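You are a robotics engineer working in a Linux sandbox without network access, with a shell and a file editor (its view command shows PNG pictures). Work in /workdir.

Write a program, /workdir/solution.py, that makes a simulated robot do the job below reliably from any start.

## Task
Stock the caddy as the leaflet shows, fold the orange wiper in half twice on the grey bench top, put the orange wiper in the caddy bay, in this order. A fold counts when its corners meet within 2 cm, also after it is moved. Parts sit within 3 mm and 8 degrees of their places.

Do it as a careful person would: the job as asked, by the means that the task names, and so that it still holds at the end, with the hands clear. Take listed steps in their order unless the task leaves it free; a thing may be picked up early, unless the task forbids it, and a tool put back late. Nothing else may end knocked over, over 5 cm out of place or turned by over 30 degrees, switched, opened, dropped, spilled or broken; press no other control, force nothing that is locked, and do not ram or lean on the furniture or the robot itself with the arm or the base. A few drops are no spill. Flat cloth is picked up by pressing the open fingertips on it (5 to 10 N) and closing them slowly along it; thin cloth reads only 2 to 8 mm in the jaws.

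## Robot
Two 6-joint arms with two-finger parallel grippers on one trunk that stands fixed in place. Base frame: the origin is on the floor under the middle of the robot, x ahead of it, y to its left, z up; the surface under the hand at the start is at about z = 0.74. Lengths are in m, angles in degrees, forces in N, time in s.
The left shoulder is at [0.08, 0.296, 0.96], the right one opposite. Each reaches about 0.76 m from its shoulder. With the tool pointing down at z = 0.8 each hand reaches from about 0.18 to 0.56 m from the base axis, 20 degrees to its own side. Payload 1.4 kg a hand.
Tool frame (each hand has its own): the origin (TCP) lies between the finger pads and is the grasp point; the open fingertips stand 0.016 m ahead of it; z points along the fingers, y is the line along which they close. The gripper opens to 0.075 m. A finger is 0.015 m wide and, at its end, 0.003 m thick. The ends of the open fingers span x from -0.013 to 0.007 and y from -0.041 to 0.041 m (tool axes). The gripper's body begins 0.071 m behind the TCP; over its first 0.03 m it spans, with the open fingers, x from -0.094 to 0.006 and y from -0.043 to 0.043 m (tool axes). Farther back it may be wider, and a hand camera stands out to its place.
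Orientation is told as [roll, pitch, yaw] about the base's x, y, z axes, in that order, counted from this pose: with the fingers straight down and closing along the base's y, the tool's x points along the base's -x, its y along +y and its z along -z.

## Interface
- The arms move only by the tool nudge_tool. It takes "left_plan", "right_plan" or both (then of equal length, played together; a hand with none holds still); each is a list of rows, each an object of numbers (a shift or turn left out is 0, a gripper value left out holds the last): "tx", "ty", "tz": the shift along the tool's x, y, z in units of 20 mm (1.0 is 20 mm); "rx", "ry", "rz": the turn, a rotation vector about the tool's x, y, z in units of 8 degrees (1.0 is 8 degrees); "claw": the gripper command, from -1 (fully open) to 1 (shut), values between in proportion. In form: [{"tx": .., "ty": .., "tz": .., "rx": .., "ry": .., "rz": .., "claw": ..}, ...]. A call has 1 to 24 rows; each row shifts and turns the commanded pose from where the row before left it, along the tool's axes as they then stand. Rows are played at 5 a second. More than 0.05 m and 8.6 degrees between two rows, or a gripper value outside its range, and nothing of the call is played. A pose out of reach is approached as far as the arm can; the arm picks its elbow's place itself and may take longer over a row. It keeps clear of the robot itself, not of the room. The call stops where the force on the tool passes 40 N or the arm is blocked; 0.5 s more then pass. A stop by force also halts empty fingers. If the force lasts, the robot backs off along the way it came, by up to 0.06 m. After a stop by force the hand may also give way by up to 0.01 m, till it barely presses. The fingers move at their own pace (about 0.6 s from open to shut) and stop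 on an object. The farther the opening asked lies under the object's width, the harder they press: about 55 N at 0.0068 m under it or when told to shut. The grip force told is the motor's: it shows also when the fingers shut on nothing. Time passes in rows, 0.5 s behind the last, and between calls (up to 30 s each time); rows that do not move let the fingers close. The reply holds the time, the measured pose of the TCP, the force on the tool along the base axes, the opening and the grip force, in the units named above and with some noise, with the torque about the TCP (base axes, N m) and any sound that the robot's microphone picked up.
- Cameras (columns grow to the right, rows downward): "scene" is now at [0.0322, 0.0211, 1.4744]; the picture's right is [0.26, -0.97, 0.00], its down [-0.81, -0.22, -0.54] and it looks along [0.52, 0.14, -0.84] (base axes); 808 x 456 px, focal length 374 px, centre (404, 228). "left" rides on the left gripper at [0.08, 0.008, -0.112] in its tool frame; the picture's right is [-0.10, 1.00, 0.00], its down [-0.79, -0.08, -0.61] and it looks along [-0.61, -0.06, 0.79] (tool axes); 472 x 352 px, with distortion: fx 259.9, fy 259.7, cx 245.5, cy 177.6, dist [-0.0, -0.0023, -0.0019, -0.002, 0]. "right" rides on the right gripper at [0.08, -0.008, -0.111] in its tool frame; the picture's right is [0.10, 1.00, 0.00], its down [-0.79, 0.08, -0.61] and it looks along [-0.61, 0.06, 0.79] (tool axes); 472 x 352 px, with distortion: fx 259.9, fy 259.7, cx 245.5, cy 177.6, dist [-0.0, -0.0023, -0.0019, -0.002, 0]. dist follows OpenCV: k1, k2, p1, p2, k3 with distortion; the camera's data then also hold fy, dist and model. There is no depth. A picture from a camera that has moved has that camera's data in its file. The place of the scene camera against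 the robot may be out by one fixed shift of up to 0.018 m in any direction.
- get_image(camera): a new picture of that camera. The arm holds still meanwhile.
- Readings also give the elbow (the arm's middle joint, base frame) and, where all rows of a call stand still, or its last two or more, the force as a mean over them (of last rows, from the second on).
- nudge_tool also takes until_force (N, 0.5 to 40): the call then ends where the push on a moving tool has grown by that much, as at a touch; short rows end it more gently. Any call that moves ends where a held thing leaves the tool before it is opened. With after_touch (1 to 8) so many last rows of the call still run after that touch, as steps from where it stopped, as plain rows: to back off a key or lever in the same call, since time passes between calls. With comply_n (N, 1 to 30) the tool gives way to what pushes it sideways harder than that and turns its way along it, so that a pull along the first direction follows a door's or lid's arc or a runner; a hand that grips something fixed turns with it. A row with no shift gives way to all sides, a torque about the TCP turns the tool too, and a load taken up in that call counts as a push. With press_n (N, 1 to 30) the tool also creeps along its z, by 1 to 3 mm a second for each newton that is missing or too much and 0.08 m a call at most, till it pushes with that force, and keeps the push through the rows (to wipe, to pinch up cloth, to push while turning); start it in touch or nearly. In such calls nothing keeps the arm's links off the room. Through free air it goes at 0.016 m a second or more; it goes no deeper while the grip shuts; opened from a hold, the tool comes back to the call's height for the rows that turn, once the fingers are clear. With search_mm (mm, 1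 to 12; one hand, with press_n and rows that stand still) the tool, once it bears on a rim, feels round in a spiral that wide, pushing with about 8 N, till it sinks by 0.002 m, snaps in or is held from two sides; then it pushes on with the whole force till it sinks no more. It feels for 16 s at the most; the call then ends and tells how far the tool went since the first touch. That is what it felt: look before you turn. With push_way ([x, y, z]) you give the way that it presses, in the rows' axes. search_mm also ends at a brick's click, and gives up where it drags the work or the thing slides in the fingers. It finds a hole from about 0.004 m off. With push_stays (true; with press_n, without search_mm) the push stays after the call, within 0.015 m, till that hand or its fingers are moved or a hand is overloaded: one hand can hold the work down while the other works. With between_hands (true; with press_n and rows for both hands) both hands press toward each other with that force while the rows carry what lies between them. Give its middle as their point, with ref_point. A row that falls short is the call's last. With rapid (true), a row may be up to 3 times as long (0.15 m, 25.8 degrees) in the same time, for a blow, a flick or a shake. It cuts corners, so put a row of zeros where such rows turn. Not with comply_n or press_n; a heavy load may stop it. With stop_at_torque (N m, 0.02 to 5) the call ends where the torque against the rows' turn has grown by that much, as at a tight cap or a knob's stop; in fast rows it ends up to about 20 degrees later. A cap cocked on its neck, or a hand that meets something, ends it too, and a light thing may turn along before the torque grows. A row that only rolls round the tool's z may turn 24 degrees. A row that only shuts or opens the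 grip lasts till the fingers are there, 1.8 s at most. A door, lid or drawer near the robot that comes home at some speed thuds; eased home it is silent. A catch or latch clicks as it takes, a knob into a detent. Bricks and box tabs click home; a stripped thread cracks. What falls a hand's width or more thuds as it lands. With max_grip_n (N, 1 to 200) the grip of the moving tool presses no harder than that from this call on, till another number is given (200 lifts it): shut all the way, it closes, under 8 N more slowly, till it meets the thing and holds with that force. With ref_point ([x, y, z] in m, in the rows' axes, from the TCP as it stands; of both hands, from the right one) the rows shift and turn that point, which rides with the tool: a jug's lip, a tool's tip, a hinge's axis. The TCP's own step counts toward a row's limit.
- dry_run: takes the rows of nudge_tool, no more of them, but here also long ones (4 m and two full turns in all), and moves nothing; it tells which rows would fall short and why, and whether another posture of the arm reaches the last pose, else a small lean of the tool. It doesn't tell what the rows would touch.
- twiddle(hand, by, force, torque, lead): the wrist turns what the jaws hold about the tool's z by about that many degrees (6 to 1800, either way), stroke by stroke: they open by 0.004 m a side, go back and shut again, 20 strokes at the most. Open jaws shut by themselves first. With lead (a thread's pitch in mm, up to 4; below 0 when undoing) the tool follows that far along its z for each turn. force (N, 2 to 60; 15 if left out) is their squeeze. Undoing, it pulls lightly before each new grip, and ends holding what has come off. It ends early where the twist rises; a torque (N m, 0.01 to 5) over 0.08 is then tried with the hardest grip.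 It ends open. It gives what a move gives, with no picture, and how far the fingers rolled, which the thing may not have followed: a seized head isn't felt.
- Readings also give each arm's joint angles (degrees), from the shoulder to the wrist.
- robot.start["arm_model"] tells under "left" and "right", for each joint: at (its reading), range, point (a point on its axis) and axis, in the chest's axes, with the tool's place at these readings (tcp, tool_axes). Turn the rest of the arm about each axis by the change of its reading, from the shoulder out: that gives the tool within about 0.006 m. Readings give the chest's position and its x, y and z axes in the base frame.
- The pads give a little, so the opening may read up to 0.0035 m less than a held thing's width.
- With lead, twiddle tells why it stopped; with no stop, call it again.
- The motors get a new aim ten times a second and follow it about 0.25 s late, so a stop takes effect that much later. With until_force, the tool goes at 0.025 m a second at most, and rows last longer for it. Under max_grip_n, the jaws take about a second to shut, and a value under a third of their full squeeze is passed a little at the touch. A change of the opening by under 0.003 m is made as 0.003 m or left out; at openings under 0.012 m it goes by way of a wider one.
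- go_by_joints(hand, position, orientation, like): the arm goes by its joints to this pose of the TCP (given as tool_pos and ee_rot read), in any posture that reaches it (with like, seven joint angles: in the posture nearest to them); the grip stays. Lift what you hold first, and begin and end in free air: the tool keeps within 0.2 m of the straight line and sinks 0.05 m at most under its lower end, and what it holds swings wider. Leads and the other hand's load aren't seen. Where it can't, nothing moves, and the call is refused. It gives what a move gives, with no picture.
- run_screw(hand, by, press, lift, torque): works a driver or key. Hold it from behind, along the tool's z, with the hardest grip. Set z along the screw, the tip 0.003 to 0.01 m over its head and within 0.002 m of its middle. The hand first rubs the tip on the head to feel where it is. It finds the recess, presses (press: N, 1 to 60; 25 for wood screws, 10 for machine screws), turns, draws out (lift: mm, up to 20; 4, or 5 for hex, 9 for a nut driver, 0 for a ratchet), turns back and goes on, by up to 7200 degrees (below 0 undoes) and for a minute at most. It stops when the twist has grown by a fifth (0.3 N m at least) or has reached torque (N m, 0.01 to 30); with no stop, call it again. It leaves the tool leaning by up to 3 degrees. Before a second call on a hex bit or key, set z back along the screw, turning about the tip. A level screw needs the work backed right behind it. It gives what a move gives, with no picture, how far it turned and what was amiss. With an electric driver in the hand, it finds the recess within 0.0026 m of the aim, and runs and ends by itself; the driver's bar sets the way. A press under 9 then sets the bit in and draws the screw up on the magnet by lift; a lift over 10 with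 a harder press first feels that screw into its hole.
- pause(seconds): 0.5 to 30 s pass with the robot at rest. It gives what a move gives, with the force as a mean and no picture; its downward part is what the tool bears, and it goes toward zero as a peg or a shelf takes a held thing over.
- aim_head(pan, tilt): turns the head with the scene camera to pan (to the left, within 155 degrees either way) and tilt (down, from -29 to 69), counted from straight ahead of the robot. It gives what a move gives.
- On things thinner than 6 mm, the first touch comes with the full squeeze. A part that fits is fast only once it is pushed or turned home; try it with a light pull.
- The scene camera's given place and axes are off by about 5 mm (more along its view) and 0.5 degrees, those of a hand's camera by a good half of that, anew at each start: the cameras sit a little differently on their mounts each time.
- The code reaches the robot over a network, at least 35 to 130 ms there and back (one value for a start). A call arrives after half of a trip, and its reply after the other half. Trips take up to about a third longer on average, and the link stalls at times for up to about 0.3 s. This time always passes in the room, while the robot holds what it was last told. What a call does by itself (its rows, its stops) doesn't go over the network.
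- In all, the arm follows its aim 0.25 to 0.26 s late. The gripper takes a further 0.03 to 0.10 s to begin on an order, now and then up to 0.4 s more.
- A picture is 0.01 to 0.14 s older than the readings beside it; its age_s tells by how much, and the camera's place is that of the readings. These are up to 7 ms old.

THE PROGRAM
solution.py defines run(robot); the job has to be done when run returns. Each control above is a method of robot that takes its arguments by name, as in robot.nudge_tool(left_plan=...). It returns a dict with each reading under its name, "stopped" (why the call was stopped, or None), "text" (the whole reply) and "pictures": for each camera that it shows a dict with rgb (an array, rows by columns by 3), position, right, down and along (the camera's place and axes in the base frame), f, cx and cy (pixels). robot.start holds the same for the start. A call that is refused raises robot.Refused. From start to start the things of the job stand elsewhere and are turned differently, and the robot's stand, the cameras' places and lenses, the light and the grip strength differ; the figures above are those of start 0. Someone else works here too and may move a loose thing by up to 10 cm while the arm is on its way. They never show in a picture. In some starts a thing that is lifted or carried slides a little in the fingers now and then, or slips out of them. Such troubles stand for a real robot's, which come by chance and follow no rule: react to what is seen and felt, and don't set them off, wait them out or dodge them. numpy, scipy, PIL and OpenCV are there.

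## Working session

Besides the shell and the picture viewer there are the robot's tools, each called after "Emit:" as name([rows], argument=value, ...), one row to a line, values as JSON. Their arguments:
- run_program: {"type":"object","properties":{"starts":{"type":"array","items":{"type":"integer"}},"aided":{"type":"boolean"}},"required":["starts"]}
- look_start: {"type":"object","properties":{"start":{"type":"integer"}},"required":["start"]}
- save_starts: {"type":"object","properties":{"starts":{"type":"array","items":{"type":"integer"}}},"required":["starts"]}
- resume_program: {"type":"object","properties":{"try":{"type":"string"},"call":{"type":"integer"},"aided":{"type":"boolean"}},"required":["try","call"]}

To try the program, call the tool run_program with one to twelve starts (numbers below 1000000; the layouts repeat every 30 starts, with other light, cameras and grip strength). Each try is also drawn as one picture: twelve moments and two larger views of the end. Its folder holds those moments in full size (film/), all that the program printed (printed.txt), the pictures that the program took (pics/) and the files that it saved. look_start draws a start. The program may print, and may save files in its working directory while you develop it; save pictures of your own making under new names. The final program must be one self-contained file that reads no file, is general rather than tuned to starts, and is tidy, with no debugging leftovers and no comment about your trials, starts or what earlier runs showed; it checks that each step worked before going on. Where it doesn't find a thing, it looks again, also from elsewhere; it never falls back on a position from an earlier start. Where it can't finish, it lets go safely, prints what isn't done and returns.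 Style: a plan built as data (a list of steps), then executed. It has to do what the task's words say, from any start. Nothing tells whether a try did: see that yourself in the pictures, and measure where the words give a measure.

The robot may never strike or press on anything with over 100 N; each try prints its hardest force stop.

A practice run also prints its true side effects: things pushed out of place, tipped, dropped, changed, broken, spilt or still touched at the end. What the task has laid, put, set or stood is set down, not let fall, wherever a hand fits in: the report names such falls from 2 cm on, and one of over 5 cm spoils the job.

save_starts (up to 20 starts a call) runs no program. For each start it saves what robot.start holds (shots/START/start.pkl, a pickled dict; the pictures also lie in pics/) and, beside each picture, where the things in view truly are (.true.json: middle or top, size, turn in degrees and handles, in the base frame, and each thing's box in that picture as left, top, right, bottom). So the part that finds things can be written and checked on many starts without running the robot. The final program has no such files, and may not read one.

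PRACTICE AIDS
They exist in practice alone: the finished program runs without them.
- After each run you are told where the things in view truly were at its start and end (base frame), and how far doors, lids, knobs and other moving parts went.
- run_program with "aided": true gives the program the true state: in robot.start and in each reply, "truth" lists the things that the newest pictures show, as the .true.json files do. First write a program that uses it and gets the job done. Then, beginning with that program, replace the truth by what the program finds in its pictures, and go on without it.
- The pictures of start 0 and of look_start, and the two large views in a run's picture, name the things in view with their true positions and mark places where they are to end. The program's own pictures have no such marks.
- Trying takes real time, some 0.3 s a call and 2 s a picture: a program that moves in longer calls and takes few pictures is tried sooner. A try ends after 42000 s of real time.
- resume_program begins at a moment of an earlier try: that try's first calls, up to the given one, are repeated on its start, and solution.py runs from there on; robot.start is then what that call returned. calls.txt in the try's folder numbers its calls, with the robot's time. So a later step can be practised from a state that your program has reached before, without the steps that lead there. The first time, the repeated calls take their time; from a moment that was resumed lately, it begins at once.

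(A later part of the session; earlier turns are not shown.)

```bash
cd /workdir/dev; cat src/35_parts.py; cat build.py dbg.py mont.py tu.py e3.py parts1.py
```

```text
# ---------------------------------------------------------------- finding parts


def brightness(rgb):
    return np.log(np.asarray(rgb, np.float32) + 20).mean(-1, keepdims=True)


class PaintMaps:
    """For each paint, how much each pixel of a view looks like it: 1 at best, 0 like the bench."""

    def __init__(self, view, bench):
        self.view, self.maps = view, {}
        rgb = blurred(view.rgb, 0.7) * np.float32(128 / bench)
        shrink = 4 if view.tool is None else 12
        light = brightness(rgb)
        plain = (np.linalg.norm(tint(rgb), axis=-1) < 0.15) & (np.abs(light[..., 0] - np.log(148)) < 0.55)
        small = cv2.resize(np.where(plain, light[..., 0], np.float32(np.log(148))), None, fx=1 / shrink,
                           fy=1 / shrink, interpolation=cv2.INTER_AREA)
        around = cv2.resize(ndimage.median_filter(small, 9), rgb.shape[1::-1])
        self.features = np.concatenate([tint(rgb), light - around[..., None]], -1)

    def __getitem__(self, paint):
        if paint not in self.maps:
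            hue = tint(PAINTS[paint])
            scale = np.float32([1, 1, 1, 0.3 if np.linalg.norm(hue) > 0.3 else 0.8])
            want = np.r_[hue, brightness(PAINTS[paint]) - np.log(148)].astype(np.float32) * scale
            seen = self.features * scale
            share = seen @ want / (want @ want)
            stray = ((seen**2).sum(-1) - share**2 * (want @ want)) / (want @ want + 0.1)
            self.maps[paint] = np.clip(1 - (1 - share) ** 2 - 8 * stray, -0.3, 1).astype(np.float32)
        return self.maps[paint]


def across_view(feet, axes, eye, height):
    """At parts' axes: the directions toward the eye and to the side, and how steeply it looks down."""
    sight = unit(eye - feet - axes * height)
    steep = (sight * axes).sum(-1, keepdims=True)
    toward = unit(sight - steep * axes)
    return toward, np.cross(axes, toward), steep[..., 0]


def match_part(maps, kind, feet, axes, hidden=None):
    """How well the kind's paints fit a view at each of these places: about 1 at best."""
    view = maps.view
    toward, side, steep = across_view(feet, axes, view.eye, kind.length / 2)
    flat = np.sqrt(1 - steep**2)

    def values(paint, spots):
        height, radius, angle = np.array(spots).T[..., None]
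        points = (feet[:, None] + axes[..., None, :] * height
                  + radius * (np.cos(angle) * toward[:, None] + np.sin(angle) * side[:, None]))
        pixels = view.project(points)
        seen = view.inside(pixels) if hidden is None else view.inside(pixels) & ~hidden(pixels)
        return view.sample(pixels, maps[paint]) * seen

    total, area = np.zeros(len(feet)), np.zeros(len(feet))
    for (low, inner, _), (high, outer, paint) in zip(kind.shape, kind.shape[1:]):
        if paint is None:
            continue
        shares = (np.arange(count := 1 + int((high - low) / 9)) + 0.5) / count
        spots = [((low + s * (high - low)) / 1000, (inner + s * (outer - inner)) / 1000, angle)
                 for s in shares if not kind.label[0] < low + s * (high - low) < kind.label[1]
                 for angle in ((-0.6, 0, 0.6) if outer else (0, 1.6, 3.1, 4.7))]
        if spots:
            facing = (inner + outer) * (high - low) * flat + np.pi / 2 * (inner**2 - outer**2) * steep
            facing = np.maximum(facing, 0) * (1 if paint == kind.paint else 2)
            total += facing * values(paint, spots).mean(1)
            area += facing
    blur = 2.5 * np.linalg.norm(view.eye - feet.mean(0)) / view.focal[0]
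    beside = [(share * kind.heights[2], kind.radius + 0.002 + blur, angle)
              for share in (0.3, 0.6, 0.9) for angle in (-np.pi / 2, np.pi / 2)]
    return total / np.maximum(area, 1e-6) - 0.8 * np.maximum(values(kind.paint, beside), 0).mean(1)


def best_places(maps, kind, chart, allowed, count=4):
    """The places on the bench where the kind best fits standing, each with its score."""
    feet = chart.points(BENCH_Z)
    view = maps.view
    low = view.sample(view.project(feet + UP * kind.heights[2] * 0.35), maps[kind.paint])
    likely = allowed & ndimage.binary_dilation(low > 0.3, iterations=3)
    scores = np.full(chart.shape, -1.0)
    cells = np.argwhere(likely)
    for batch in np.array_split(cells, 1 + len(cells) // 20000):
        if len(batch):
            scores[tuple(batch.T)] = match_part(maps, kind, feet[tuple(batch.T)], UP)
    tops = np.argwhere((scores == ndimage.maximum_filter(scores, 9)) & (scores > 0.15))
    tops = sorted(map(tuple, tops), key=lambda cell: -scores[cell])[:count]
    return [(scores[cell], feet[cell]) for cell in tops]


def part_outline(part, view, pose):
    """Points on a part's outline in a view, as height, x and y about its axis; outward normals."""
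    kind, frame = part.kind, frame_about(part)
    toward, side, _ = across_view(part.foot, part.axis, pose[:3, 3], kind.length / 2)
    heights = np.concatenate([np.arange(low + 0.001, high - 0.0005, 0.002) for low, high, narrower in
                              zip(kind.heights, kind.heights[1:], -np.diff(kind.radii)) if abs(narrower) < 0.002])
    near = np.linalg.norm(np.cross(pose[:3, 3] - part.foot, part.axis))
    points, outward = [], []
    for sign in (-1, 1):
        radii = kind.radius_at(heights)[:, None]
        normal = unit(sign * side + toward * radii / near)
        points.append(part.foot + heights[:, None] * part.axis + radii * normal)
        outward.append(normal)
    points, outward = np.concatenate(points), np.concatenate(outward)
    pixels, normals = image_normals(view, points, part.axis, pose)
    normals *= np.sign(((view.project(points + 1e-3 * outward, pose) - pixels) * normals).sum(1, keepdims=True))
    around = level(np.arange(0, 360, 5.0)) @ frame[:3, :3].T
    up = unit(np.diff(view.project(part.foot + np.outer([0, kind.length], part.axis), pose), axis=0)[0])
    turns = np.radians(np.linspace(-60, 60, 13))[:, None]
    for rims, sign in ((slice(0, 2), -1), (slice(-3, -1), 1)):
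        rim = (part.foot + kind.heights[rims, None, None] * part.axis + kind.radii[rims, None, None] * around)
        rim = rim.reshape(-1, 3)
        ways = sign * (np.cos(turns) * up + np.sin(turns) * [up[1], -up[0]])
        points = np.r_[points, rim[(view.project(rim, pose) @ ways.T).argmax(0)]]
        normals = np.r_[normals, ways]
    return carry(np.linalg.inv(frame), points), normals


def frame_about(part):
    x = unit(np.cross([0.3, 0.9, 0.1] if abs(part.axis[2]) > 0.5 else UP, part.axis))
    return pose_of(part.foot, np.stack([x, np.cross(part.axis, x), part.axis], 1))


def edge_marks(view, pixels, normals, reach):
    """The sharpest change of colour along each normal, and whether there is one."""
    steps = np.arange(-reach, reach + 0.1, 0.5)
    inner, outer = (view.sample(pixels[:, None] + (steps + aside)[:, None] * normals[:, None], view.smooth)
                    for aside in (-0.8, 0.8))
    change = inner - outer
    change -= 0.5 * change.mean(-1, keepdims=True)
    offsets, strength, found = peaks(np.linalg.norm(change, axis=-1), steps)
    return pixels + offsets[:, None] * normals, found & (strength > 4) & view.inside(pixels, 4)


def fit_part(part, sights, prior, reaches=(6, 4, 2.5, 1.5)):
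    """Fit a part's outline to views; returns the part and the share of the outline that was seen.

    sights lists a view, its camera's pose and a test for pixels hidden in it; prior(part) gives
    the misses, in standard deviations, of what else is known.
    """
    share = 0.0
    for reach in reaches:
        frame, marks, count = frame_about(part), [], 0
        for view, pose, hidden in sights:
            points, normals = part_outline(part, view, pose)
            pixels = view.project(carry(frame, points), pose)
            seen, found = edge_marks(view, pixels, normals, reach)
            free = view.inside(pixels, 4) & ~hidden(pixels)
            count += free.sum()
            marks.append((view, pose, points[found & free], seen[found & free], normals[found & free]))

        def placed(five):
            return frame @ small_motion(np.r_[five[:3] / 1000, np.radians(five[3:]), 0])

        def edge_misses(pose_now):
            return np.concatenate([((view.project(carry(pose_now, points), pose) - seen) * normals).sum(1)
                                   for view, pose, points, seen, normals in marks])

        def misses(five):
            now = placed(five)
            edges = edge_misses(now)
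            soft = np.sign(edges) * reach / 3 * np.sqrt(np.log1p((edges * 3 / reach) ** 2))
            return np.r_[soft, prior(Part(part.kind, now[:3, 3], now[:3, 2]))]

        best = placed(least_squares(misses, np.zeros(5), diff_step=None, max_nfev=12).x)
        part = Part(part.kind, best[:3, 3], best[:3, 2])
        share = (np.abs(edge_misses(best)) < 1.0).sum() / max(count, 30)
    return part, share


def standing_on(z, spread=0.0008):
    """What is known of a part that stands on a level surface."""
    return lambda part: np.r_[(part.foot[2] - z) / spread, part.axis[:2] / np.radians(0.3)]


def cover(view, pose, hand=None, parts=(), grow=2):
    """A test for pixels that a hand's own fingers or these parts take up in a view."""
    mask = np.zeros(view.rgb.shape[:2], np.uint8)
    solids = []
    if hand is not None:
        tool, opening = hand
        for side in (-1, 1):
            solids.append(carry(tool, [(x, side * (opening / 2 + out), z) for z, far_x, thick in FINGER_SHAPE
                                       for x in (0.007, far_x) for out in (0, thick)]))
        solids.append(carry(tool, list(product((-0.094, 0.008), (-0.06, 0.06), (-0.062, -0.1)))))
    around = level(np.arange(0, 360, 20.0))
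    for part in parts:
        rings = [around * radius + UP * height for height, radius in zip(part.kind.heights, part.kind.radii)]
        solids += [carry(frame_about(part), np.r_[low, high]) for low, high in zip(rings, rings[1:])]
    for solid in solids:
        if ((solid - pose[:3, 3]) @ pose[:3, 2] > 0.01).all():
            cv2.fillConvexPoly(mask, cv2.convexHull(np.round(view.project(solid, pose)).astype(np.int32)), 1)
    mask = cv2.dilate(mask, np.ones((2 * grow + 1,) * 2, np.uint8))

    def hidden(pixels):
        cells = np.clip(np.round(pixels), 0, np.array(mask.shape[::-1]) - 1).astype(int)
        return mask[cells[..., 1], cells[..., 0]] > 0

    return hidden


#!/usr/bin/env python3
"""build.py [exp.py|final] : solution.py from src/ (+ dbg + experiment); also lib.py for offline use"""
import sys,glob,os,re
os.chdir(os.path.dirname(os.path.abspath(__file__)))
src=''.join(open(f).read() for f in sorted(glob.glob('src/*.py')))
d=open('dbg.py').read()
open('lib.py','w').write(src+'\n'+d+'\n_D.on=False\n')
if len(sys.argv)>1:
    if sys.argv[1]=='final':
        out=''.join(l for l in src.splitlines(True) if not l.rstrip().endswith('#dbg')).rstrip()+'\n'
    else:
        out=src+'\n'+d+'\n'+(open(sys.argv[1]).read() if sys.argv[1]!='dev' else '')+'\n_run=run\ndef run(robot):\n    _run(Rec(robot))\n'
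    compile(out,'solution.py','exec'); open('../solution.py','w').write(out)
# ---- dev only
import pickle as _pk, time as _time, os as _os
np.set_printoptions(precision=4, suppress=True, linewidth=200)
class _D: n=0; t0=_time.time(); truth={}; calls=0; time=0; on=True; last=None; tag=''
def dbg(*a):
    if _D.on: print(f'[{_time.time()-_D.t0:.0f}s c{_D.calls} t{_D.time}]',*a,file=open('log.txt','a'))
    else: print(*a)
def dbg_move(rig,hand,reply,options):
    arm=rig.arms[hand]
    print(f'c{_D.calls} t{reply["time"]}',hand,'at',arm.point,'lag',np.round((arm.command[:3,3]-arm.read[:3,3])*1e3,1),round(gap(arm.command,arm.read)[1],1),'F',arm.force,'open',arm.opening,options,reply['stopped'],
          [l for l in reply['text'].split('\n') if not l.startswith(('left_','right_','time:','chest','head pan')) and 'joints allow' not in l],file=open('moves.txt','a'))
def dbg_view(rig,camera,view):
    d=dict(vars(view)); d['rgb']=np.clip(np.round(view.rgb),0,255).astype(np.uint8)
    view.n=_D.n
    _pk.dump(dict(view=d,cam=camera,truth=_D.truth,calls=_D.calls),open(f'v{_D.n:03d}_{camera}.pkl','wb')); _D.n+=1
def dbg_save(name,**k):
    if _D.on: _pk.dump(k,open(f's{_D.n:03d}_{name}.pkl','wb'))
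def dbg_img(name,im):
    if _D.on: cv2.imwrite(f'i{_D.n:03d}_{name}.png',np.clip(im,0,255).astype(np.uint8)[...,::-1])
class Rec:
    def __init__(s,r):
        s._r=r; s.start=r.start; s.Refused=r.Refused; s._t(r.start)
    def _t(s,rep):
        _D.last=rep; _D.time=rep.get('time',_D.time)
        _D.truth={**_D.truth,**{t['name']:t for t in rep.get('truth') or []}}
    def __getattr__(s,n):
        def f(**k):
            rep=getattr(s._r,n)(**k); _D.calls+=1; s._t(rep); return rep
        return f
def load_view(f):
    d=_pk.load(open(f,'rb')); v=View.__new__(View); vars(v).update(d['view']); v.rgb=v.rgb.astype(np.float32); v.truth=d['truth']; v.cam=d['cam']; v.calls=d['calls']; return v
import sys,pickle,cv2,numpy as np,glob
def load(f):
    if f.endswith('.pkl'):
        d=pickle.load(open(f,'rb')); im=d['pic']['rgb'][...,::-1]; hand=d['cam']!='scene'
    else:
        im=cv2.imread(f); hand=im.shape[1]<500
    im=np.ascontiguousarray(im[::-1,::-1] if hand else im)
    return im
def mont(fs,out,cols=3,sc=1.0):
    ims=[]
    for f in fs:
        im=load(f) if isinstance(f,str) else f
        im=cv2.resize(im,None,fx=sc,fy=sc,interpolation=cv2.INTER_CUBIC if sc>1 else cv2.INTER_AREA)
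        if isinstance(f,str): cv2.putText(im,f.split('/')[-1][:-4],(3,12),0,0.45,(0,255,255),1)
        ims.append(im)
    h=max(i.shape[0] for i in ims); w=max(i.shape[1] for i in ims)
    rows=(len(ims)+cols-1)//cols
    M=np.zeros((rows*h,cols*w,3),np.uint8)
    for k,i in enumerate(ims): M[k//cols*h:k//cols*h+i.shape[0],k%cols*w:k%cols*w+i.shape[1]]=i
    cv2.imwrite(out,M)
if __name__=='__main__':
    mont(sys.argv[3:],'/workdir/view/v.png',int(sys.argv[1]),float(sys.argv[2]))
from lib import *
import glob,pickle,time
from mont import mont
def runcal(run):
    return pickle.load(open(sorted(glob.glob(f'../runs/{run}/s*_cal.pkl'))[0],'rb'))
def to_mine(run,truth,caddy=None):
    caddy=runcal(run)['caddy'] if caddy is None else caddy
    c=truth['care caddy']; return caddy@np.linalg.inv(caddy_pose(*c['centre'][:2],c['yaw']+90))
def true_part(k,truth,M): return Part(k,carry(M,at_height(truth[k.name]['centre'],truth[k.name]['foot_top_z'][0])))
def crop(v,part,marks=True,sc=4,pose=None):
    pose=v.pose if pose is None else pose
    pts,n=part_outline(part,v,pose); uv=v.project(carry(frame_about(part),pts),pose)
    c=uv.mean(0); z=min(6,400/(np.ptp(uv,axis=0).max()+14)); 
    up=unit(np.diff(v.project(part.foot+np.outer([0,.05],part.axis),pose),axis=0)[0]); A=np.array([[-up[1],up[0]],[-up[0],-up[1]]])*z
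    Mx=np.c_[A,np.array([85,210])-A@c]; im=cv2.warpAffine(v.rgb,Mx,(170,420),flags=cv2.INTER_CUBIC).clip(0,255).astype('uint8')[...,::-1].copy()
    if marks:
        for q in uv@A.T+Mx[:,2]: cv2.circle(im,(int(round(q[0])),int(round(q[1]))),1,(0,255,0),-1)
        toward,side,_=across_view(part.foot,part.axis,pose[:3,3],.03)
        for h,r in zip(part.kind.heights[2:],part.kind.radii[2:]):
            q=v.project(part.foot+h*part.axis+r*toward,pose)@A.T+Mx[:,2]; cv2.circle(im,(int(round(q[0])),int(round(q[1]))),1,(255,255,0),-1)
    return im
def run(robot):
    rig=Rig(robot)
    rig.swing({h:park_pose(h) for h in SIDE})
    rig.take(robot.aim_head(pan=0,tilt=57))
    view=rig.look('scene'); seen=find_caddy(view); dbg('caddy',seen[:2,3],heading_of(seen[:3,0]),_D.truth['care caddy']['centre'])
    caddy=calibrate(rig,seen)
    rig.scene_error=fit_scene_camera(view,caddy,seen); dbg('scene err',six_of(rig.scene_error))
    rig.look('scene'); dbg_save('cal',caddy=caddy,arms={h:(a.errors,a.camera_error) for h,a in rig.arms.items()},scene=rig.scene_error)
    for k in KINDS:
        if k.name not in _D.truth: continue
        c=np.array(_D.truth[k.name]['centre'])
        for lean in (25,35,45,55):
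            hd=heading_of(c-arm_root('left')); ax=tool_axes(hd,lean)
            p=at_height(c,0.875)-level(hd)*(0.0+(lean-25)*0.002)
            if in_reach('left',p,ax):
                rig.move('left',pose_of(p,ax)); rig.look('left'); break
    rig.swing({'left':park_pose('left')})
from tu import *
rows=[];errs=[]
for run in ['007_start25','007_start26','007_start3','007_start5','007_start6','007_start9']:
    vs=[load_view(f) for f in sorted(glob.glob(f'../runs/{run}/v*_left.pkl'))[7:]]; ims=[]; M=to_mine(run,vs[0].truth)
    P=[true_part(k,vs[0].truth,M) for k in KINDS]
    for p in P:
        best=None
        for v in vs:
            hid=cover(v,v.pose,(v.tool,v.opening),[q for q in P if np.linalg.norm(q.foot-v.eye)<np.linalg.norm(p.foot-v.eye)])
            pts,_=part_outline(p,v,v.pose); uv=v.project(carry(frame_about(p),pts)); fr=(v.inside(uv)&~hid(uv)).mean()
            s=np.linalg.norm(p.middle-v.eye)+(1-fr)*1.5
            if best is None or s<best[0]: best=(s,v,hid)
        _,v,hid=best
        q,sh=fit_part(p,[(v,v.pose,hid)],standing_on(BENCH_Z)); errs.append(np.r_[(q.foot-p.foot)*1e3,sh])
        ims.append(crop(v,q))
    rows.append(np.hstack(ims)); print(run,np.round(np.array(errs[-10:]).T,1))
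cv2.imwrite('../view/v.png',np.vstack(rows[1:4]))
```

```bash
cd /workdir; ls runs runs/007_start3 | head -80; python3 - <<'E'
import json,pickle
d=pickle.load(open('shots/3/start.pkl','rb'))
print(d.keys())
t=json.load(open('shots/3/pics/000_scene.true.json'))
for x in (t if isinstance(t,list) else t.get('things',t)):
    if 'wiper' in x['name'] or 'caddy' in x['name'] or 'bench' in x['name']: print(x)
E
```

```text
runs:
002_start1
004_start0
005_start0
006_start0
006_start22
006_start30
007_start25
007_start26
007_start3
007_start5
007_start6
007_start9

runs/007_start3:
calls.txt
film
film.png
log.txt
moves.txt
pics
printed.txt
s015_tips.pkl
s016_cal.pkl
solution.py
v000_scene.pkl
v001_left.pkl
v002_left.pkl
v003_left.pkl
v004_left.pkl
v005_left.pkl
v006_left.pkl
v007_left.pkl
v008_right.pkl
v009_right.pkl
v010_right.pkl
v011_right.pkl
v012_right.pkl
v013_right.pkl
v014_right.pkl
v015_scene.pkl
v016_left.pkl
v017_left.pkl
v018_left.pkl
v019_left.pkl
v020_left.pkl
v021_left.pkl
v022_left.pkl
v023_left.pkl
v024_left.pkl
v025_left.pkl
dict_keys(['stopped', 'text', 'time', 'left_tool_pos', 'left_ee_rot', 'left_contact_force', 'left_ft_torque', 'left_opening', 'left_grip_force', 'left_joint angles', 'left_elbow', 'right_tool_pos', 'right_ee_rot', 'right_contact_force', 'right_ft_torque', 'right_opening', 'right_grip_force', 'right_joint angles', 'right_elbow', 'chest position', 'chest axes', 'head pan, tilt', 'pictures', 'arm_model'])
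{'name': 'orange wiper', 'centre': [0.599, -0.229, 0.763], 'corners': [[0.68, -0.184, 0.753], [0.57, -0.114, 0.741], [0.541, -0.25, 0.746], [0.592, -0.332, 0.76]], 'top_z': 0.808, 'own_corners': [[0.594, -0.241, 0.742], [0.592, -0.314, 0.741], [0.639, -0.219, 0.741], [0.57, -0.114, 0.741]], 'lies_open': 0.22, 'box': [464, 196, 526, 225]}
{'name': 'grey bench top', 'top': [0.648, -0.11, 0.74], 'size': [1.18, 0.68], 'yaw': -90.0}
{'name': 'caddy bay', 'top': [0.448, 0.105, 0.744], 'size': [0.192, 0.192], 'yaw': -90.0}
{'name': 'care caddy', 'centre': [0.498, 0.105, 0.752], 'size': [0.2, 0.3, 0.024], 'yaw': -90.0, 'tilt': 0, 'foot_top_z': [0.74, 0.764], 'box': [334, 181, 422, 283]}
```

View /workdir/start0/pics/000_scene.png

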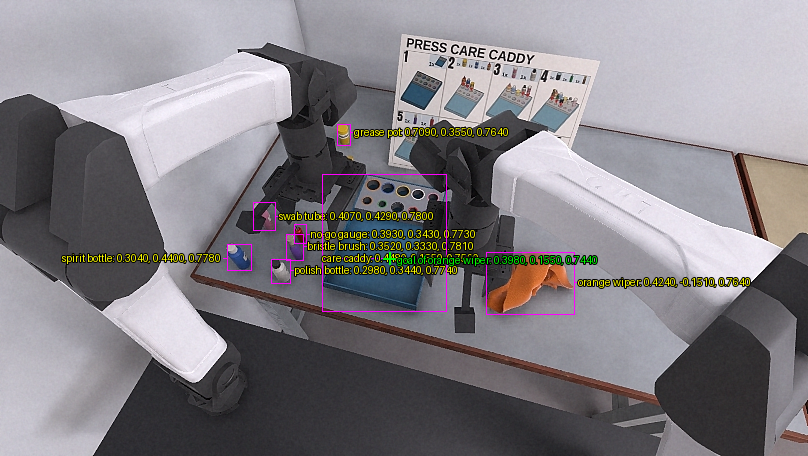

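```bash
cd /workdir/dev; cat >> dbg.py <<'E'
def start_sig(robot):
    p=robot.start['pictures']; return tuple(np.round([p['left']['f'],p['left']['cx'],p['right']['f'],p['right']['cx']],1).tolist())
def dev_setup(robot,park=True):
    rig=Rig(robot); sig=start_sig(robot) if 'left' in robot.start.get('pictures',{}) else None
    if park:
        rig.swing({h:park_pose(h) for h in SIDE}); rig.take(robot.aim_head(pan=0,tilt=57))
    if sig in _CAL or (sig is None and _USE):
        c=_CAL[sig or _USE]
        for h,a in rig.arms.items(): a.errors,a.camera_error=map(np.array,c['arms'][h])
        rig.scene_error=np.array(c['scene']); caddy=np.array(c['caddy'])
    else:
        view=rig.look('scene'); seen=find_caddy(view)
        caddy=calibrate(rig,seen)
        rig.scene_error=fit_scene_camera(view,caddy,seen)
    dbg_save('cal',sig=sig,caddy=caddy,arms={h:(a.errors,a.camera_error) for h,a in rig.arms.items()},scene=rig.scene_error)
    _D.caddy=caddy
    return rig,caddy
def mine(points):
    c=_D.truth['care caddy']; M=_D.caddy@np.linalg.inv(caddy_pose(*c['centre'][:2],c['yaw']+90)); return carry(M,points)
E
cat > build.py <<'E'
#!/usr/bin/env python3
"""build.py [exp.py|dev|final] [start to use when resuming] : solution.py from src/ (+ dbg + experiment); also lib.py for offline use"""
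import sys,glob,os,re,pickle
import numpy as np
os.chdir(os.path.dirname(os.path.abspath(__file__)))
src=''.join(open(f).read() for f in sorted(glob.glob('src/*.py')))
cal=pickle.load(open('calcache.pkl','rb')) if os.path.exists('calcache.pkl') else {}
L=lambda a:np.round(a,6).tolist()
for f in sorted(glob.glob('../runs/*/s*_cal.pkl')):
    c=pickle.load(open(f,'rb'))
    if c.get('sig'): cal[c['sig']]=dict(start=int(f.split('/')[2].split('start')[1]),caddy=L(c['caddy']),scene=L(c['scene']),arms={h:(L(a),L(b)) for h,(a,b) in c['arms'].items()})
pickle.dump(cal,open('calcache.pkl','wb'))
use=[s for s,c in cal.items() if len(sys.argv)>2 and c['start']==int(sys.argv[2])]
d=open('dbg.py').read()+f'\n_CAL={cal!r}\n_USE={use[0] if use else None}\n'
open('lib.py','w').write(src+'\n'+d+'\n_D.on=False\n')
if len(sys.argv)>1:
    if sys.argv[1]=='final':
        out=''.join(l for l in src.splitlines(True) if not l.rstrip().endswith('#dbg')).rstrip()+'\n'
    else:
        out=src+'\n'+d+'\n'+(open(sys.argv[1]).read() if sys.argv[1]!='dev' else '')+'\n_run=run\ndef run(robot):\n    _run(Rec(robot))\n'
    compile(out,'solution.py','exec'); open('../solution.py','w').write(out)
E
cat > c1.py <<'E'
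def W():
    w=_D.truth['orange wiper']; dbg('wiper',w['own_corners'],w['lies_open'],w['top_z']); return mine(w['own_corners'])
def run(robot):
    rig,caddy=dev_setup(robot)
    rig.look('scene'); W(); c=mine(_D.truth['orange wiper']['centre'])
    hd=heading_of(c-arm_root('right')); lean=next(l for l in (10,20,30,40,50) if in_reach('right',at_height(c,0.9),tool_axes(hd,l)))
    rig.swing({'right':tool_pose(at_height(c,0.9),hd,lean)}); rig.look('right')
    rig.move('right',tool_pose(at_height(c,0.775),hd,lean),step=0.02); rig.look('right')
    rig.set_jaws('right',0.0); rig.look('right')
    rig.move('right',tool_pose(at_height(c,0.9),hd,lean),step=0.02); rig.look('scene'); W()
    rig.move('right',tool_pose([0.45,-0.15,1.12],20,65),step=0.03); rig.look('scene'); W(); rig.look('right')
    rig.move('left',tool_pose([0.30,0.15,1.0],-60,70)); rig.look('left')
    rig.move('right',tool_pose([0.45,-0.15,1.22],20,85),step=0.03); rig.look('scene'); W(); rig.look('left')
    rig.move('right',tool_pose([0.52,-0.2,1.1],10,60),tool_pose([0.45,-0.2,0.95],10,35),tool_pose([0.33,-0.2,0.8],10,15),step=0.02); rig.look('scene'); W()
    rig.set_jaws('right',0.075); rig.push('right',UP*0.1); rig.swing({h:park_pose(h) for h in SIDE}); rig.look('scene'); W()
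E
python3 build.py c1.py
```

```text
(no output)
```

Emit:
run_program(starts=[0,3], aided=true)

```text
start 0: the program ran to its end; ended at 70 s after 57 calls; force stops 0; side effects: none; picture: runs/008_start0/film.png
truly, at the start (base frame, m): spirit bottle middle [0.304, 0.44, 0.778], turned 89.0 degrees; grease pot middle [0.709, 0.355, 0.764], turned -65.0 degrees; polish bottle middle [0.298, 0.344, 0.774], turned 88.0 degrees; swab tube middle [0.407, 0.429, 0.78], turned 78.0 degrees; brass brush middle [0.587, 0.288, 0.781], turned -69.0 degrees; go gauge middle [0.465, 0.403, 0.773], turned -94.0 degrees; loupe middle [0.537, 0.34, 0.761], turned -34.0 degrees; no-go gauge middle [0.393, 0.343, 0.773], turned -64.0 degrees; bristle brush middle [0.352, 0.333, 0.781], turned -68.0 degrees; orange wiper middle [0.424, -0.151, 0.764], its own corners [[0.425, -0.152, 0.741], [0.429, -0.251, 0.747], [0.478, -0.137, 0.753], [0.371, -0.069, 0.741]], 18% lying open; grey bench top top [0.598, -0.06, 0.74], turned -90.0 degrees; caddy bay top [0.398, 0.155, 0.744], turned -90.0 degrees; care caddy middle [0.448, 0.155, 0.752], turned -90.0 degrees
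truly, at the end (base frame, m): oil bottle middle [0.612, 0.344, 0.784], turned -157.0 degrees; spirit bottle middle [0.304, 0.44, 0.778], turned 89.0 degrees; grease pot middle [0.709, 0.355, 0.764], turned -65.0 degrees; polish bottle middle [0.298, 0.344, 0.774], turned 88.0 degrees; swab tube middle [0.407, 0.429, 0.78], turned 78.0 degrees; brass brush middle [0.587, 0.288, 0.781], turned -69.0 degrees; go gauge middle [0.465, 0.403, 0.773], turned -94.0 degrees; loupe middle [0.537, 0.34, 0.761], turned -34.0 degrees; no-go gauge middle [0.393, 0.343, 0.773], turned -64.0 degrees; bristle brush middle [0.352, 0.333, 0.781], turned -68.0 degrees; orange wiper middle [0.341, -0.195, 0.769], its own corners [[0.434, -0.175, 0.758], [0.332, -0.268, 0.741], [0.38, -0.179, 0.778], [0.35, -0.143, 0.741]], 17% lying open; grey bench top top [0.598, -0.06, 0.74], turned -90.0 degrees; caddy bay top [0.398, 0.155, 0.744], turned -90.0 degrees

start 3: the program ran to its end; ended at 68 s after 57 calls; force stops 0; side effects: none; picture: runs/008_start3/film.png
truly, at the start (base frame, m): oil bottle middle [0.387, 0.395, 0.784], turned -43.0 degrees; spirit bottle middle [0.698, 0.391, 0.778], turned 142.0 degrees; grease pot middle [0.318, 0.297, 0.764], turned -92.0 degrees; polish bottle middle [0.565, 0.319, 0.774], turned 123.0 degrees; swab tube middle [0.467, 0.314, 0.78], turned 97.0 degrees; brass brush middle [0.62, 0.351, 0.781], turned -60.0 degrees; go gauge middle [0.36, 0.285, 0.773], turned -116.0 degrees; loupe middle [0.678, 0.327, 0.761], turned 93.0 degrees; no-go gauge middle [0.41, 0.291, 0.773], turned -69.0 degrees; bristle brush middle [0.571, 0.239, 0.781], turned -63.0 degrees; orange wiper middle [0.599, -0.229, 0.763],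 its own corners [[0.594, -0.241, 0.742], [0.592, -0.314, 0.741], [0.639, -0.219, 0.741], [0.57, -0.114, 0.741]], 22% lying open; grey bench top top [0.648, -0.11, 0.74], turned -90.0 degrees; caddy bay top [0.448, 0.105, 0.744], turned -90.0 degrees; care caddy middle [0.498, 0.105, 0.752], turned -90.0 degrees
truly, at the end (base frame, m): oil bottle middle [0.387, 0.395, 0.784], turned -43.0 degrees; spirit bottle middle [0.698, 0.391, 0.778], turned 142.0 degrees; grease pot middle [0.318, 0.297, 0.764], turned -92.0 degrees; polish bottle middle [0.565, 0.319, 0.774], turned 123.0 degrees; swab tube middle [0.467, 0.314, 0.78], turned 97.0 degrees; brass brush middle [0.62, 0.351, 0.781], turned -60.0 degrees; go gauge middle [0.36, 0.285, 0.773], turned -116.0 degrees; loupe middle [0.678, 0.327, 0.761], turned 93.0 degrees; no-go gauge middle [0.41, 0.291, 0.773], turned -69.0 degrees; bristle brush middle [0.571, 0.239, 0.781], turned -63.0 degrees; orange wiper middle [0.347, -0.201, 0.762], its own corners [[0.416, -0.156, 0.741], [0.334, -0.28, 0.747], [0.404, -0.223, 0.741], [0.411, -0.165, 0.743]], 18% lying open; grey bench top top [0.648, -0.11, 0.74], turned -90.0 degrees; caddy bay top [0.448, 0.105, 0.744], turned -90.0 degrees
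```

```bash
cd /workdir/dev; cat > mv.py <<'E'
import sys,pickle,cv2,numpy as np,glob
from mont import mont
def vimg(f,box=None):
    d=pickle.load(open(f,'rb')); im=d['view']['rgb'][...,::-1]
    if d['cam']!='scene': im=im[::-1,::-1]
    else: im=im[60:412,250:722] if box is None else im[box[1]:box[3],box[0]:box[2]]
    im=np.ascontiguousarray(im); cv2.putText(im,f.split('/')[-1][:-4],(3,12),0,0.45,(0,0,255),1); return im
if __name__=='__main__':
    run=sys.argv[1]; lo,hi=int(sys.argv[2]),int(sys.argv[3]); cols=int(sys.argv[4]); sc=float(sys.argv[5])
    fs=[f for f in sorted(glob.glob(f'../runs/{run}/v*.pkl')) if lo<=int(f.split('/')[-1][1:4])<=hi and (len(sys.argv)<7 or sys.argv[6] in f)]
    mont([vimg(f) for f in fs],'../view/v.png',cols,sc)
E
python3 mv.py 008_start3 15 40 4 1; cat ../runs/008_start3/log.txt; tail -12 ../runs/008_start3/moves.txt
```

```text
[31s c33 t38.6] cal 0.7674308675955761 [0.5031 0.0933] {'left': array([ 0.6762, -0.7626,  0.2731, -1.382 , -0.8244,  2.7045,  0.8418,  4.1123,  0.7299, -2.1341,  0.1349, -0.4317,  0.1975,  0.0199]), 'right': array([-1.7933,  0.5722, -0.179 ,  2.1952,  0.5447,  1.7724, -0.1757,  3.9319,  0.8449,  1.3291, -0.2353, -0.0657,  0.0778,  0.104 ])}
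[32s c34 t38.6] wiper [[0.594, -0.241, 0.742], [0.592, -0.314, 0.741], [0.639, -0.219, 0.741], [0.57, -0.114, 0.741]] 0.22 0.808
[50s c42 t49.8] wiper [[0.586, -0.24, 0.747], [0.579, -0.305, 0.775], [0.665, -0.239, 0.793], [0.586, -0.155, 0.741]] 0.17 0.893
[59s c44 t52.5] wiper [[0.437, -0.125, 0.862], [0.465, -0.187, 0.983], [0.496, -0.165, 1.04], [0.428, -0.093, 0.95]] 0.13 1.136
[69s c49 t56.6] wiper [[0.448, -0.121, 0.953], [0.485, -0.172, 1.074], [0.498, -0.163, 1.141], [0.431, -0.097, 1.039]] 0.12 1.235
[91s c53 t63.4] wiper [[0.416, -0.157, 0.742], [0.33, -0.276, 0.748], [0.404, -0.224, 0.741], [0.411, -0.165, 0.743]] 0.17 0.813
[99s c57 t68.1] wiper [[0.416, -0.156, 0.741], [0.334, -0.28, 0.747], [0.404, -0.223, 0.741], [0.411, -0.165, 0.743]] 0.18 0.812
c37 t45.4 right at [ 0.5989 -0.2433  0.7835] lag [-3.6 -0.1 -8.7] 1.0 F [ 0.7  0.2 -0.1] open 0.0752 {} None []
c39 t47.7 right at [ 0.5987 -0.2431  0.783 ] lag [-3.4 -0.3 -8.2] 0.8 F [-0.27  0.    0.46] open 0.0032 {} None []
c41 t49.8 right at [ 0.5934 -0.2441  0.8864] lag [ 1.6  0.8 13.9] 1.6 F [-1.4  0.4 -1.6] open 0.0032 {} None []
c43 t52.5 right at [ 0.4514 -0.152   1.1163] lag [-1.6  1.9  3.8] 1.1 F [ 0.4  0.3 -0.5] open 0.0032 {} None []
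c46 t55.1 left at [0.3016 0.1521 1.0025] lag [-1.5 -2.2 -2.5] 0.5 F [-0.8  0.  -0.4] open 0.0752 {} None []
c48 t56.6 right at [ 0.4535 -0.1519  1.2089] lag [-3.9  1.7 11.2] 2.0 F [ 0.4 -0.2 -0.8] open 0.0032 {} None []
c51 t60.2 right at [ 0.4761 -0.2012  1.0046] lag [-2.9  1.1 -4.8] 1.0 F [-0.3  0.7  1. ] open 0.0032 {} None []
c52 t63.4 right at [ 0.331  -0.1999  0.8032] lag [-1.  -0.1 -3.3] 0.5 F [ 0.6 -0.2  0.7] open 0.0032 {} None []
c54 t64.7 right at [ 0.3307 -0.1998  0.8027] lag [-0.7 -0.2 -2.8] 0.4 F [ 0.02 -0.22  0.38] open 0.0752 {} None []
c55 t65.9 right at [ 0.3282 -0.2023  0.8953] lag [2.3 2.7 5. ] 0.8 F [-0.8 -0.6  0.3] open 0.0752 {} None []
c56 t68.1 left at [0.2824 0.2872 1.1374] lag [-2.4  2.7  2.6] 0.7 F [-0.1  0.4 -0.5] open 0.0752 {} None []
c56 t68.1 right at [ 0.2803 -0.2896  1.1365] lag [-0.4 -0.4  3.6] 0.4 F [-0.4  0.3 -0.5] open 0.0752 {} None []
```

View /workdir/view/v.png

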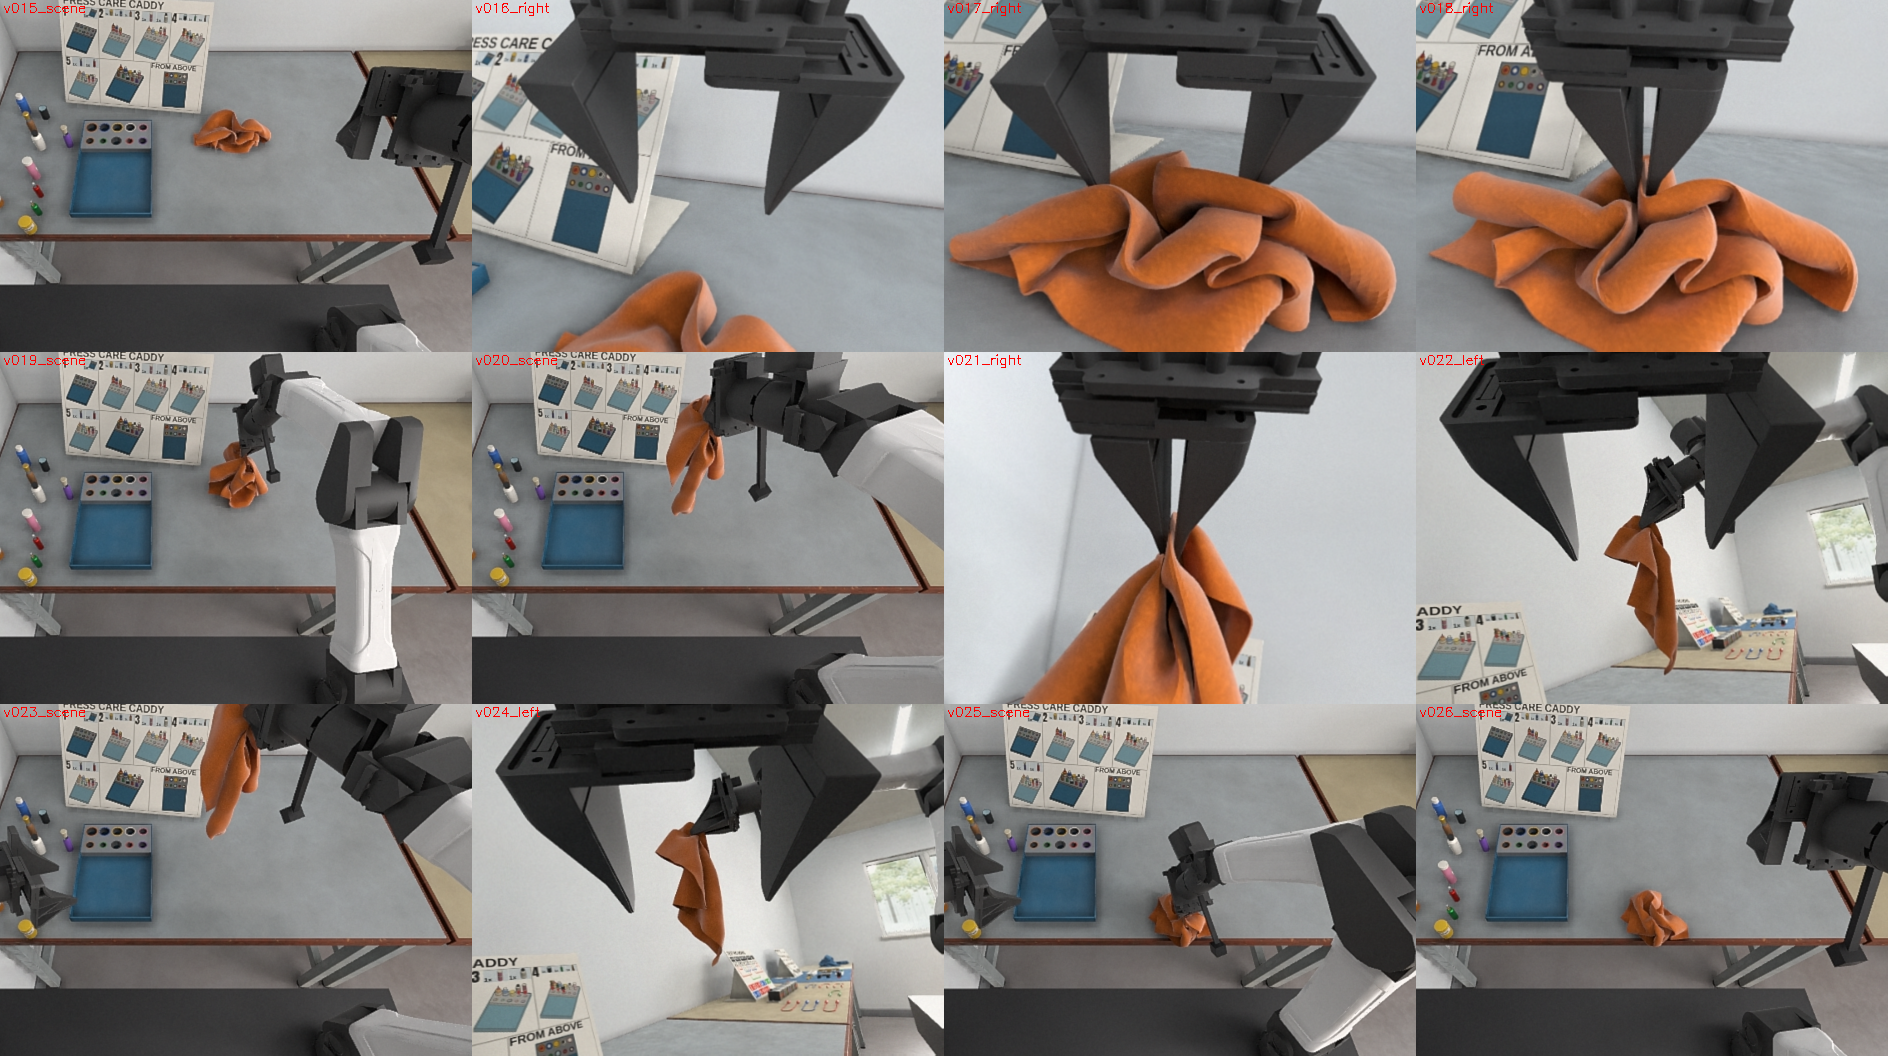

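```bash
cd /workdir/dev
cat > cu.py <<'E'
def W(tag=''):
    w=_D.truth['orange wiper']; c=mine(w['own_corners']); dbg('wiper',tag,np.round(c,3).tolist(),w['lies_open'],w['top_z'],'sides',np.round(np.linalg.norm(c-np.roll(c,1,0),axis=1),3)); return c
def best_pose(hand,p,hd=None,leans=(0,10,20,30,40,50,60,70,80,90)):
    h0=heading_of(p-arm_root(hand)); hd=h0 if hd is None else hd
    for l in leans:
        if in_reach(hand,p,tool_axes(hd,l),spare=0.02): return tool_pose(p,hd,l)
    dbg('no reach',hand,p,hd); return tool_pose(p,h0,70)
TIP=np.array([0.0,0,0.016])
def pinch(rig,hand,p,hd,opening=0.04,force=7):
    arm=rig.arms[hand]
    ax=best_pose(hand,at_height(p,0.82),hd)[:3,:3]
    tip=np.array([0.007 if ax[2,0]<-0.05 else 0,0,0.016])
    at=lambda z:pose_of(at_height(p,z)-ax@tip,ax)
    rig.swing({hand:at(0.83)},opening=opening); rig.move(hand,at(0.76),step=0.02); rig.settle(hand,at(0.76),0.002,2)
    rig.push(hand,-UP*0.035,step=0.004,until_force=4); dbg('touch',carry(arm.pose,tip),arm.force)
    way=(ax.T@-UP).tolist()
    rows=[{'claw':claw_for(opening)}]*3+[{'claw':claw_for(o)} for o in np.linspace(opening,0,9)[1:]]+[{'claw':1.0}]*2
    r=rig.take(rig.robot.nudge_tool(**{hand+'_plan':rows},press_n=force,push_way=way)); arm.command=arm.read; dbg_move(rig,hand,r,{})
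    dbg('pinched',carry(arm.pose,tip),arm.force,arm.opening)
    rig.look(hand)
    rig.move(hand,at(0.80),step=0.015); dbg('lifted',arm.opening)
def lay(rig,hand,tail,head,length,hd):
    way=[]
    d=unit(at_height(head,0)-at_height(tail,0))
    rig.swing({hand:best_pose(hand,at_height(tail,BENCH_Z+length+0.03),hd)},step=0.03); rig.push(hand,0,rest=4); rig.look('scene'); W('hang')
    n=np.linalg.norm((head-tail)[:2])
    for s in np.linspace(0.1,1,10):
        way.append(best_pose(hand,at_height(tail+d*n*s,max(BENCH_Z+0.03,BENCH_Z+length*(1-s*n/length*0.95))),hd))
    rig.move(hand,*way,step=0.025)
    rig.set_jaws(hand,0.04); rig.push(hand,UP*0.06,step=0.02); rig.swing({hand:park_pose(hand)}); rig.look('scene'); return W('laid')
E
cat cu.py > c2.py; cat >> c2.py <<'E'
def run(robot):
    rig,caddy=dev_setup(robot); cx,cy=caddy[:2,3]
    rig.look('scene'); W(); c=mine(_D.truth['orange wiper']['centre'])
    P=best_pose('right',at_height(c,0.88)); rig.swing({'right':P})
    rig.move('right',shifted(P,-UP*0.11),step=0.02); rig.set_jaws('right',0.0); rig.move('right',P,step=0.02)
    L=np.array([cx,cy-0.16,0]); R=np.array([cx,cy-0.62,0])
    c=lay(rig,'right',L,L+[0,-0.36,0],0.32,None)
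    for k in range(2):
        left=k%2==0
        i=c[:,1].argmax() if left else c[:,1].argmin()
        p=c[i]+unit(c.mean(0)-c[i])*0.025
        pinch(rig,'right',p,(80 if left else -60) if np.hypot(*(p-arm_root('right'))[:2])<0.45 else None)
        c=lay(rig,'right',*((R,L) if left else (L,R))[::-1] if 0 else ((R,L) if left else (R,L)),0.41,None)
E
python3 build.py c2.py
```

```text
(no output)
```

Emit:
run_program(starts=[0,3], aided=true)

```text
start 0: the program ran to its end; ended at 96 s after 50 calls; force stops 0; side effects: none; picture: runs/009_start0/film.png
truly, at the start (base frame, m): spirit bottle middle [0.304, 0.44, 0.778], turned 89.0 degrees; grease pot middle [0.709, 0.355, 0.764], turned -65.0 degrees; polish bottle middle [0.298, 0.344, 0.774], turned 88.0 degrees; swab tube middle [0.407, 0.429, 0.78], turned 78.0 degrees; brass brush middle [0.587, 0.288, 0.781], turned -69.0 degrees; go gauge middle [0.465, 0.403, 0.773], turned -94.0 degrees; loupe middle [0.537, 0.34, 0.761], turned -34.0 degrees; no-go gauge middle [0.393, 0.343, 0.773], turned -64.0 degrees; bristle brush middle [0.352, 0.333, 0.781], turned -68.0 degrees; orange wiper middle [0.424, -0.151, 0.764], its own corners [[0.425, -0.152, 0.741], [0.429, -0.251, 0.747], [0.478, -0.137, 0.753], [0.371, -0.069, 0.741]], 18% lying open; grey bench top top [0.598, -0.06, 0.74], turned -90.0 degrees; caddy bay top [0.398, 0.155, 0.744], turned -90.0 degrees; care caddy middle [0.448, 0.155, 0.752], turned -90.0 degrees
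truly, at the end (base frame, m): oil bottle middle [0.612, 0.344, 0.784], turned -157.0 degrees; spirit bottle middle [0.304, 0.44, 0.778], turned 89.0 degrees; grease pot middle [0.709, 0.355, 0.764], turned -65.0 degrees; polish bottle middle [0.298, 0.344, 0.774], turned 88.0 degrees; swab tube middle [0.407, 0.429, 0.78], turned 78.0 degrees; brass brush middle [0.587, 0.288, 0.781], turned -69.0 degrees; go gauge middle [0.465, 0.403, 0.773], turned -94.0 degrees; loupe middle [0.537, 0.34, 0.761], turned -34.0 degrees; no-go gauge middle [0.393, 0.343, 0.773], turned -64.0 degrees; bristle brush middle [0.352, 0.333, 0.781], turned -68.0 degrees; orange wiper middle [0.484, -0.257, 0.754], its own corners [[0.485, -0.068, 0.741], [0.577, -0.252, 0.753], [0.522, -0.389, 0.741], [0.445, -0.187, 0.743]], 35% lying open; grey bench top top [0.598, -0.06, 0.74], turned -90.0 degrees; caddy bay top [0.398, 0.155, 0.744], turned -90.0 degrees

start 3: the program ran to its end; ended at 102 s after 49 calls; force stops 0; side effects: none; picture: runs/009_start3/film.png
truly, at the start (base frame, m): oil bottle middle [0.387, 0.395, 0.784], turned -43.0 degrees; spirit bottle middle [0.698, 0.391, 0.778], turned 142.0 degrees; grease pot middle [0.318, 0.297, 0.764], turned -92.0 degrees; polish bottle middle [0.565, 0.319, 0.774], turned 123.0 degrees; swab tube middle [0.467, 0.314, 0.78], turned 97.0 degrees; brass brush middle [0.62, 0.351, 0.781], turned -60.0 degrees; go gauge middle [0.36, 0.285, 0.773], turned -116.0 degrees; loupe middle [0.678, 0.327, 0.761], turned 93.0 degrees; no-go gauge middle [0.41, 0.291, 0.773], turned -69.0 degrees; bristle brush middle [0.571, 0.239, 0.781], turned -63.0 degrees; orange wiper middle [0.599, -0.229, 0.763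], its own corners [[0.594, -0.241, 0.742], [0.592, -0.314, 0.741], [0.639, -0.219, 0.741], [0.57, -0.114, 0.741]], 22% lying open; grey bench top top [0.648, -0.11, 0.74], turned -90.0 degrees; caddy bay top [0.448, 0.105, 0.744], turned -90.0 degrees; care caddy middle [0.498, 0.105, 0.752], turned -90.0 degrees
truly, at the end (base frame, m): oil bottle middle [0.387, 0.395, 0.784], turned -43.0 degrees; spirit bottle middle [0.698, 0.391, 0.778], turned 142.0 degrees; grease pot middle [0.318, 0.297, 0.764], turned -92.0 degrees; polish bottle middle [0.565, 0.319, 0.774], turned 123.0 degrees; swab tube middle [0.467, 0.314, 0.78], turned 97.0 degrees; brass brush middle [0.62, 0.351, 0.781], turned -60.0 degrees; go gauge middle [0.36, 0.285, 0.773], turned -116.0 degrees; loupe middle [0.678, 0.327, 0.761], turned 93.0 degrees; no-go gauge middle [0.41, 0.291, 0.773], turned -69.0 degrees; bristle brush middle [0.571, 0.239, 0.781], turned -63.0 degrees; orange wiper middle [0.488, -0.232, 0.747], its own corners [[0.478, -0.406, 0.741], [0.567, -0.293, 0.741], [0.527, -0.036, 0.753], [0.532, -0.261, 0.741]], 46% lying open; grey bench top top [0.648, -0.11, 0.74], turned -90.0 degrees; caddy bay top [0.448, 0.105, 0.744], turned -90.0 degrees
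```

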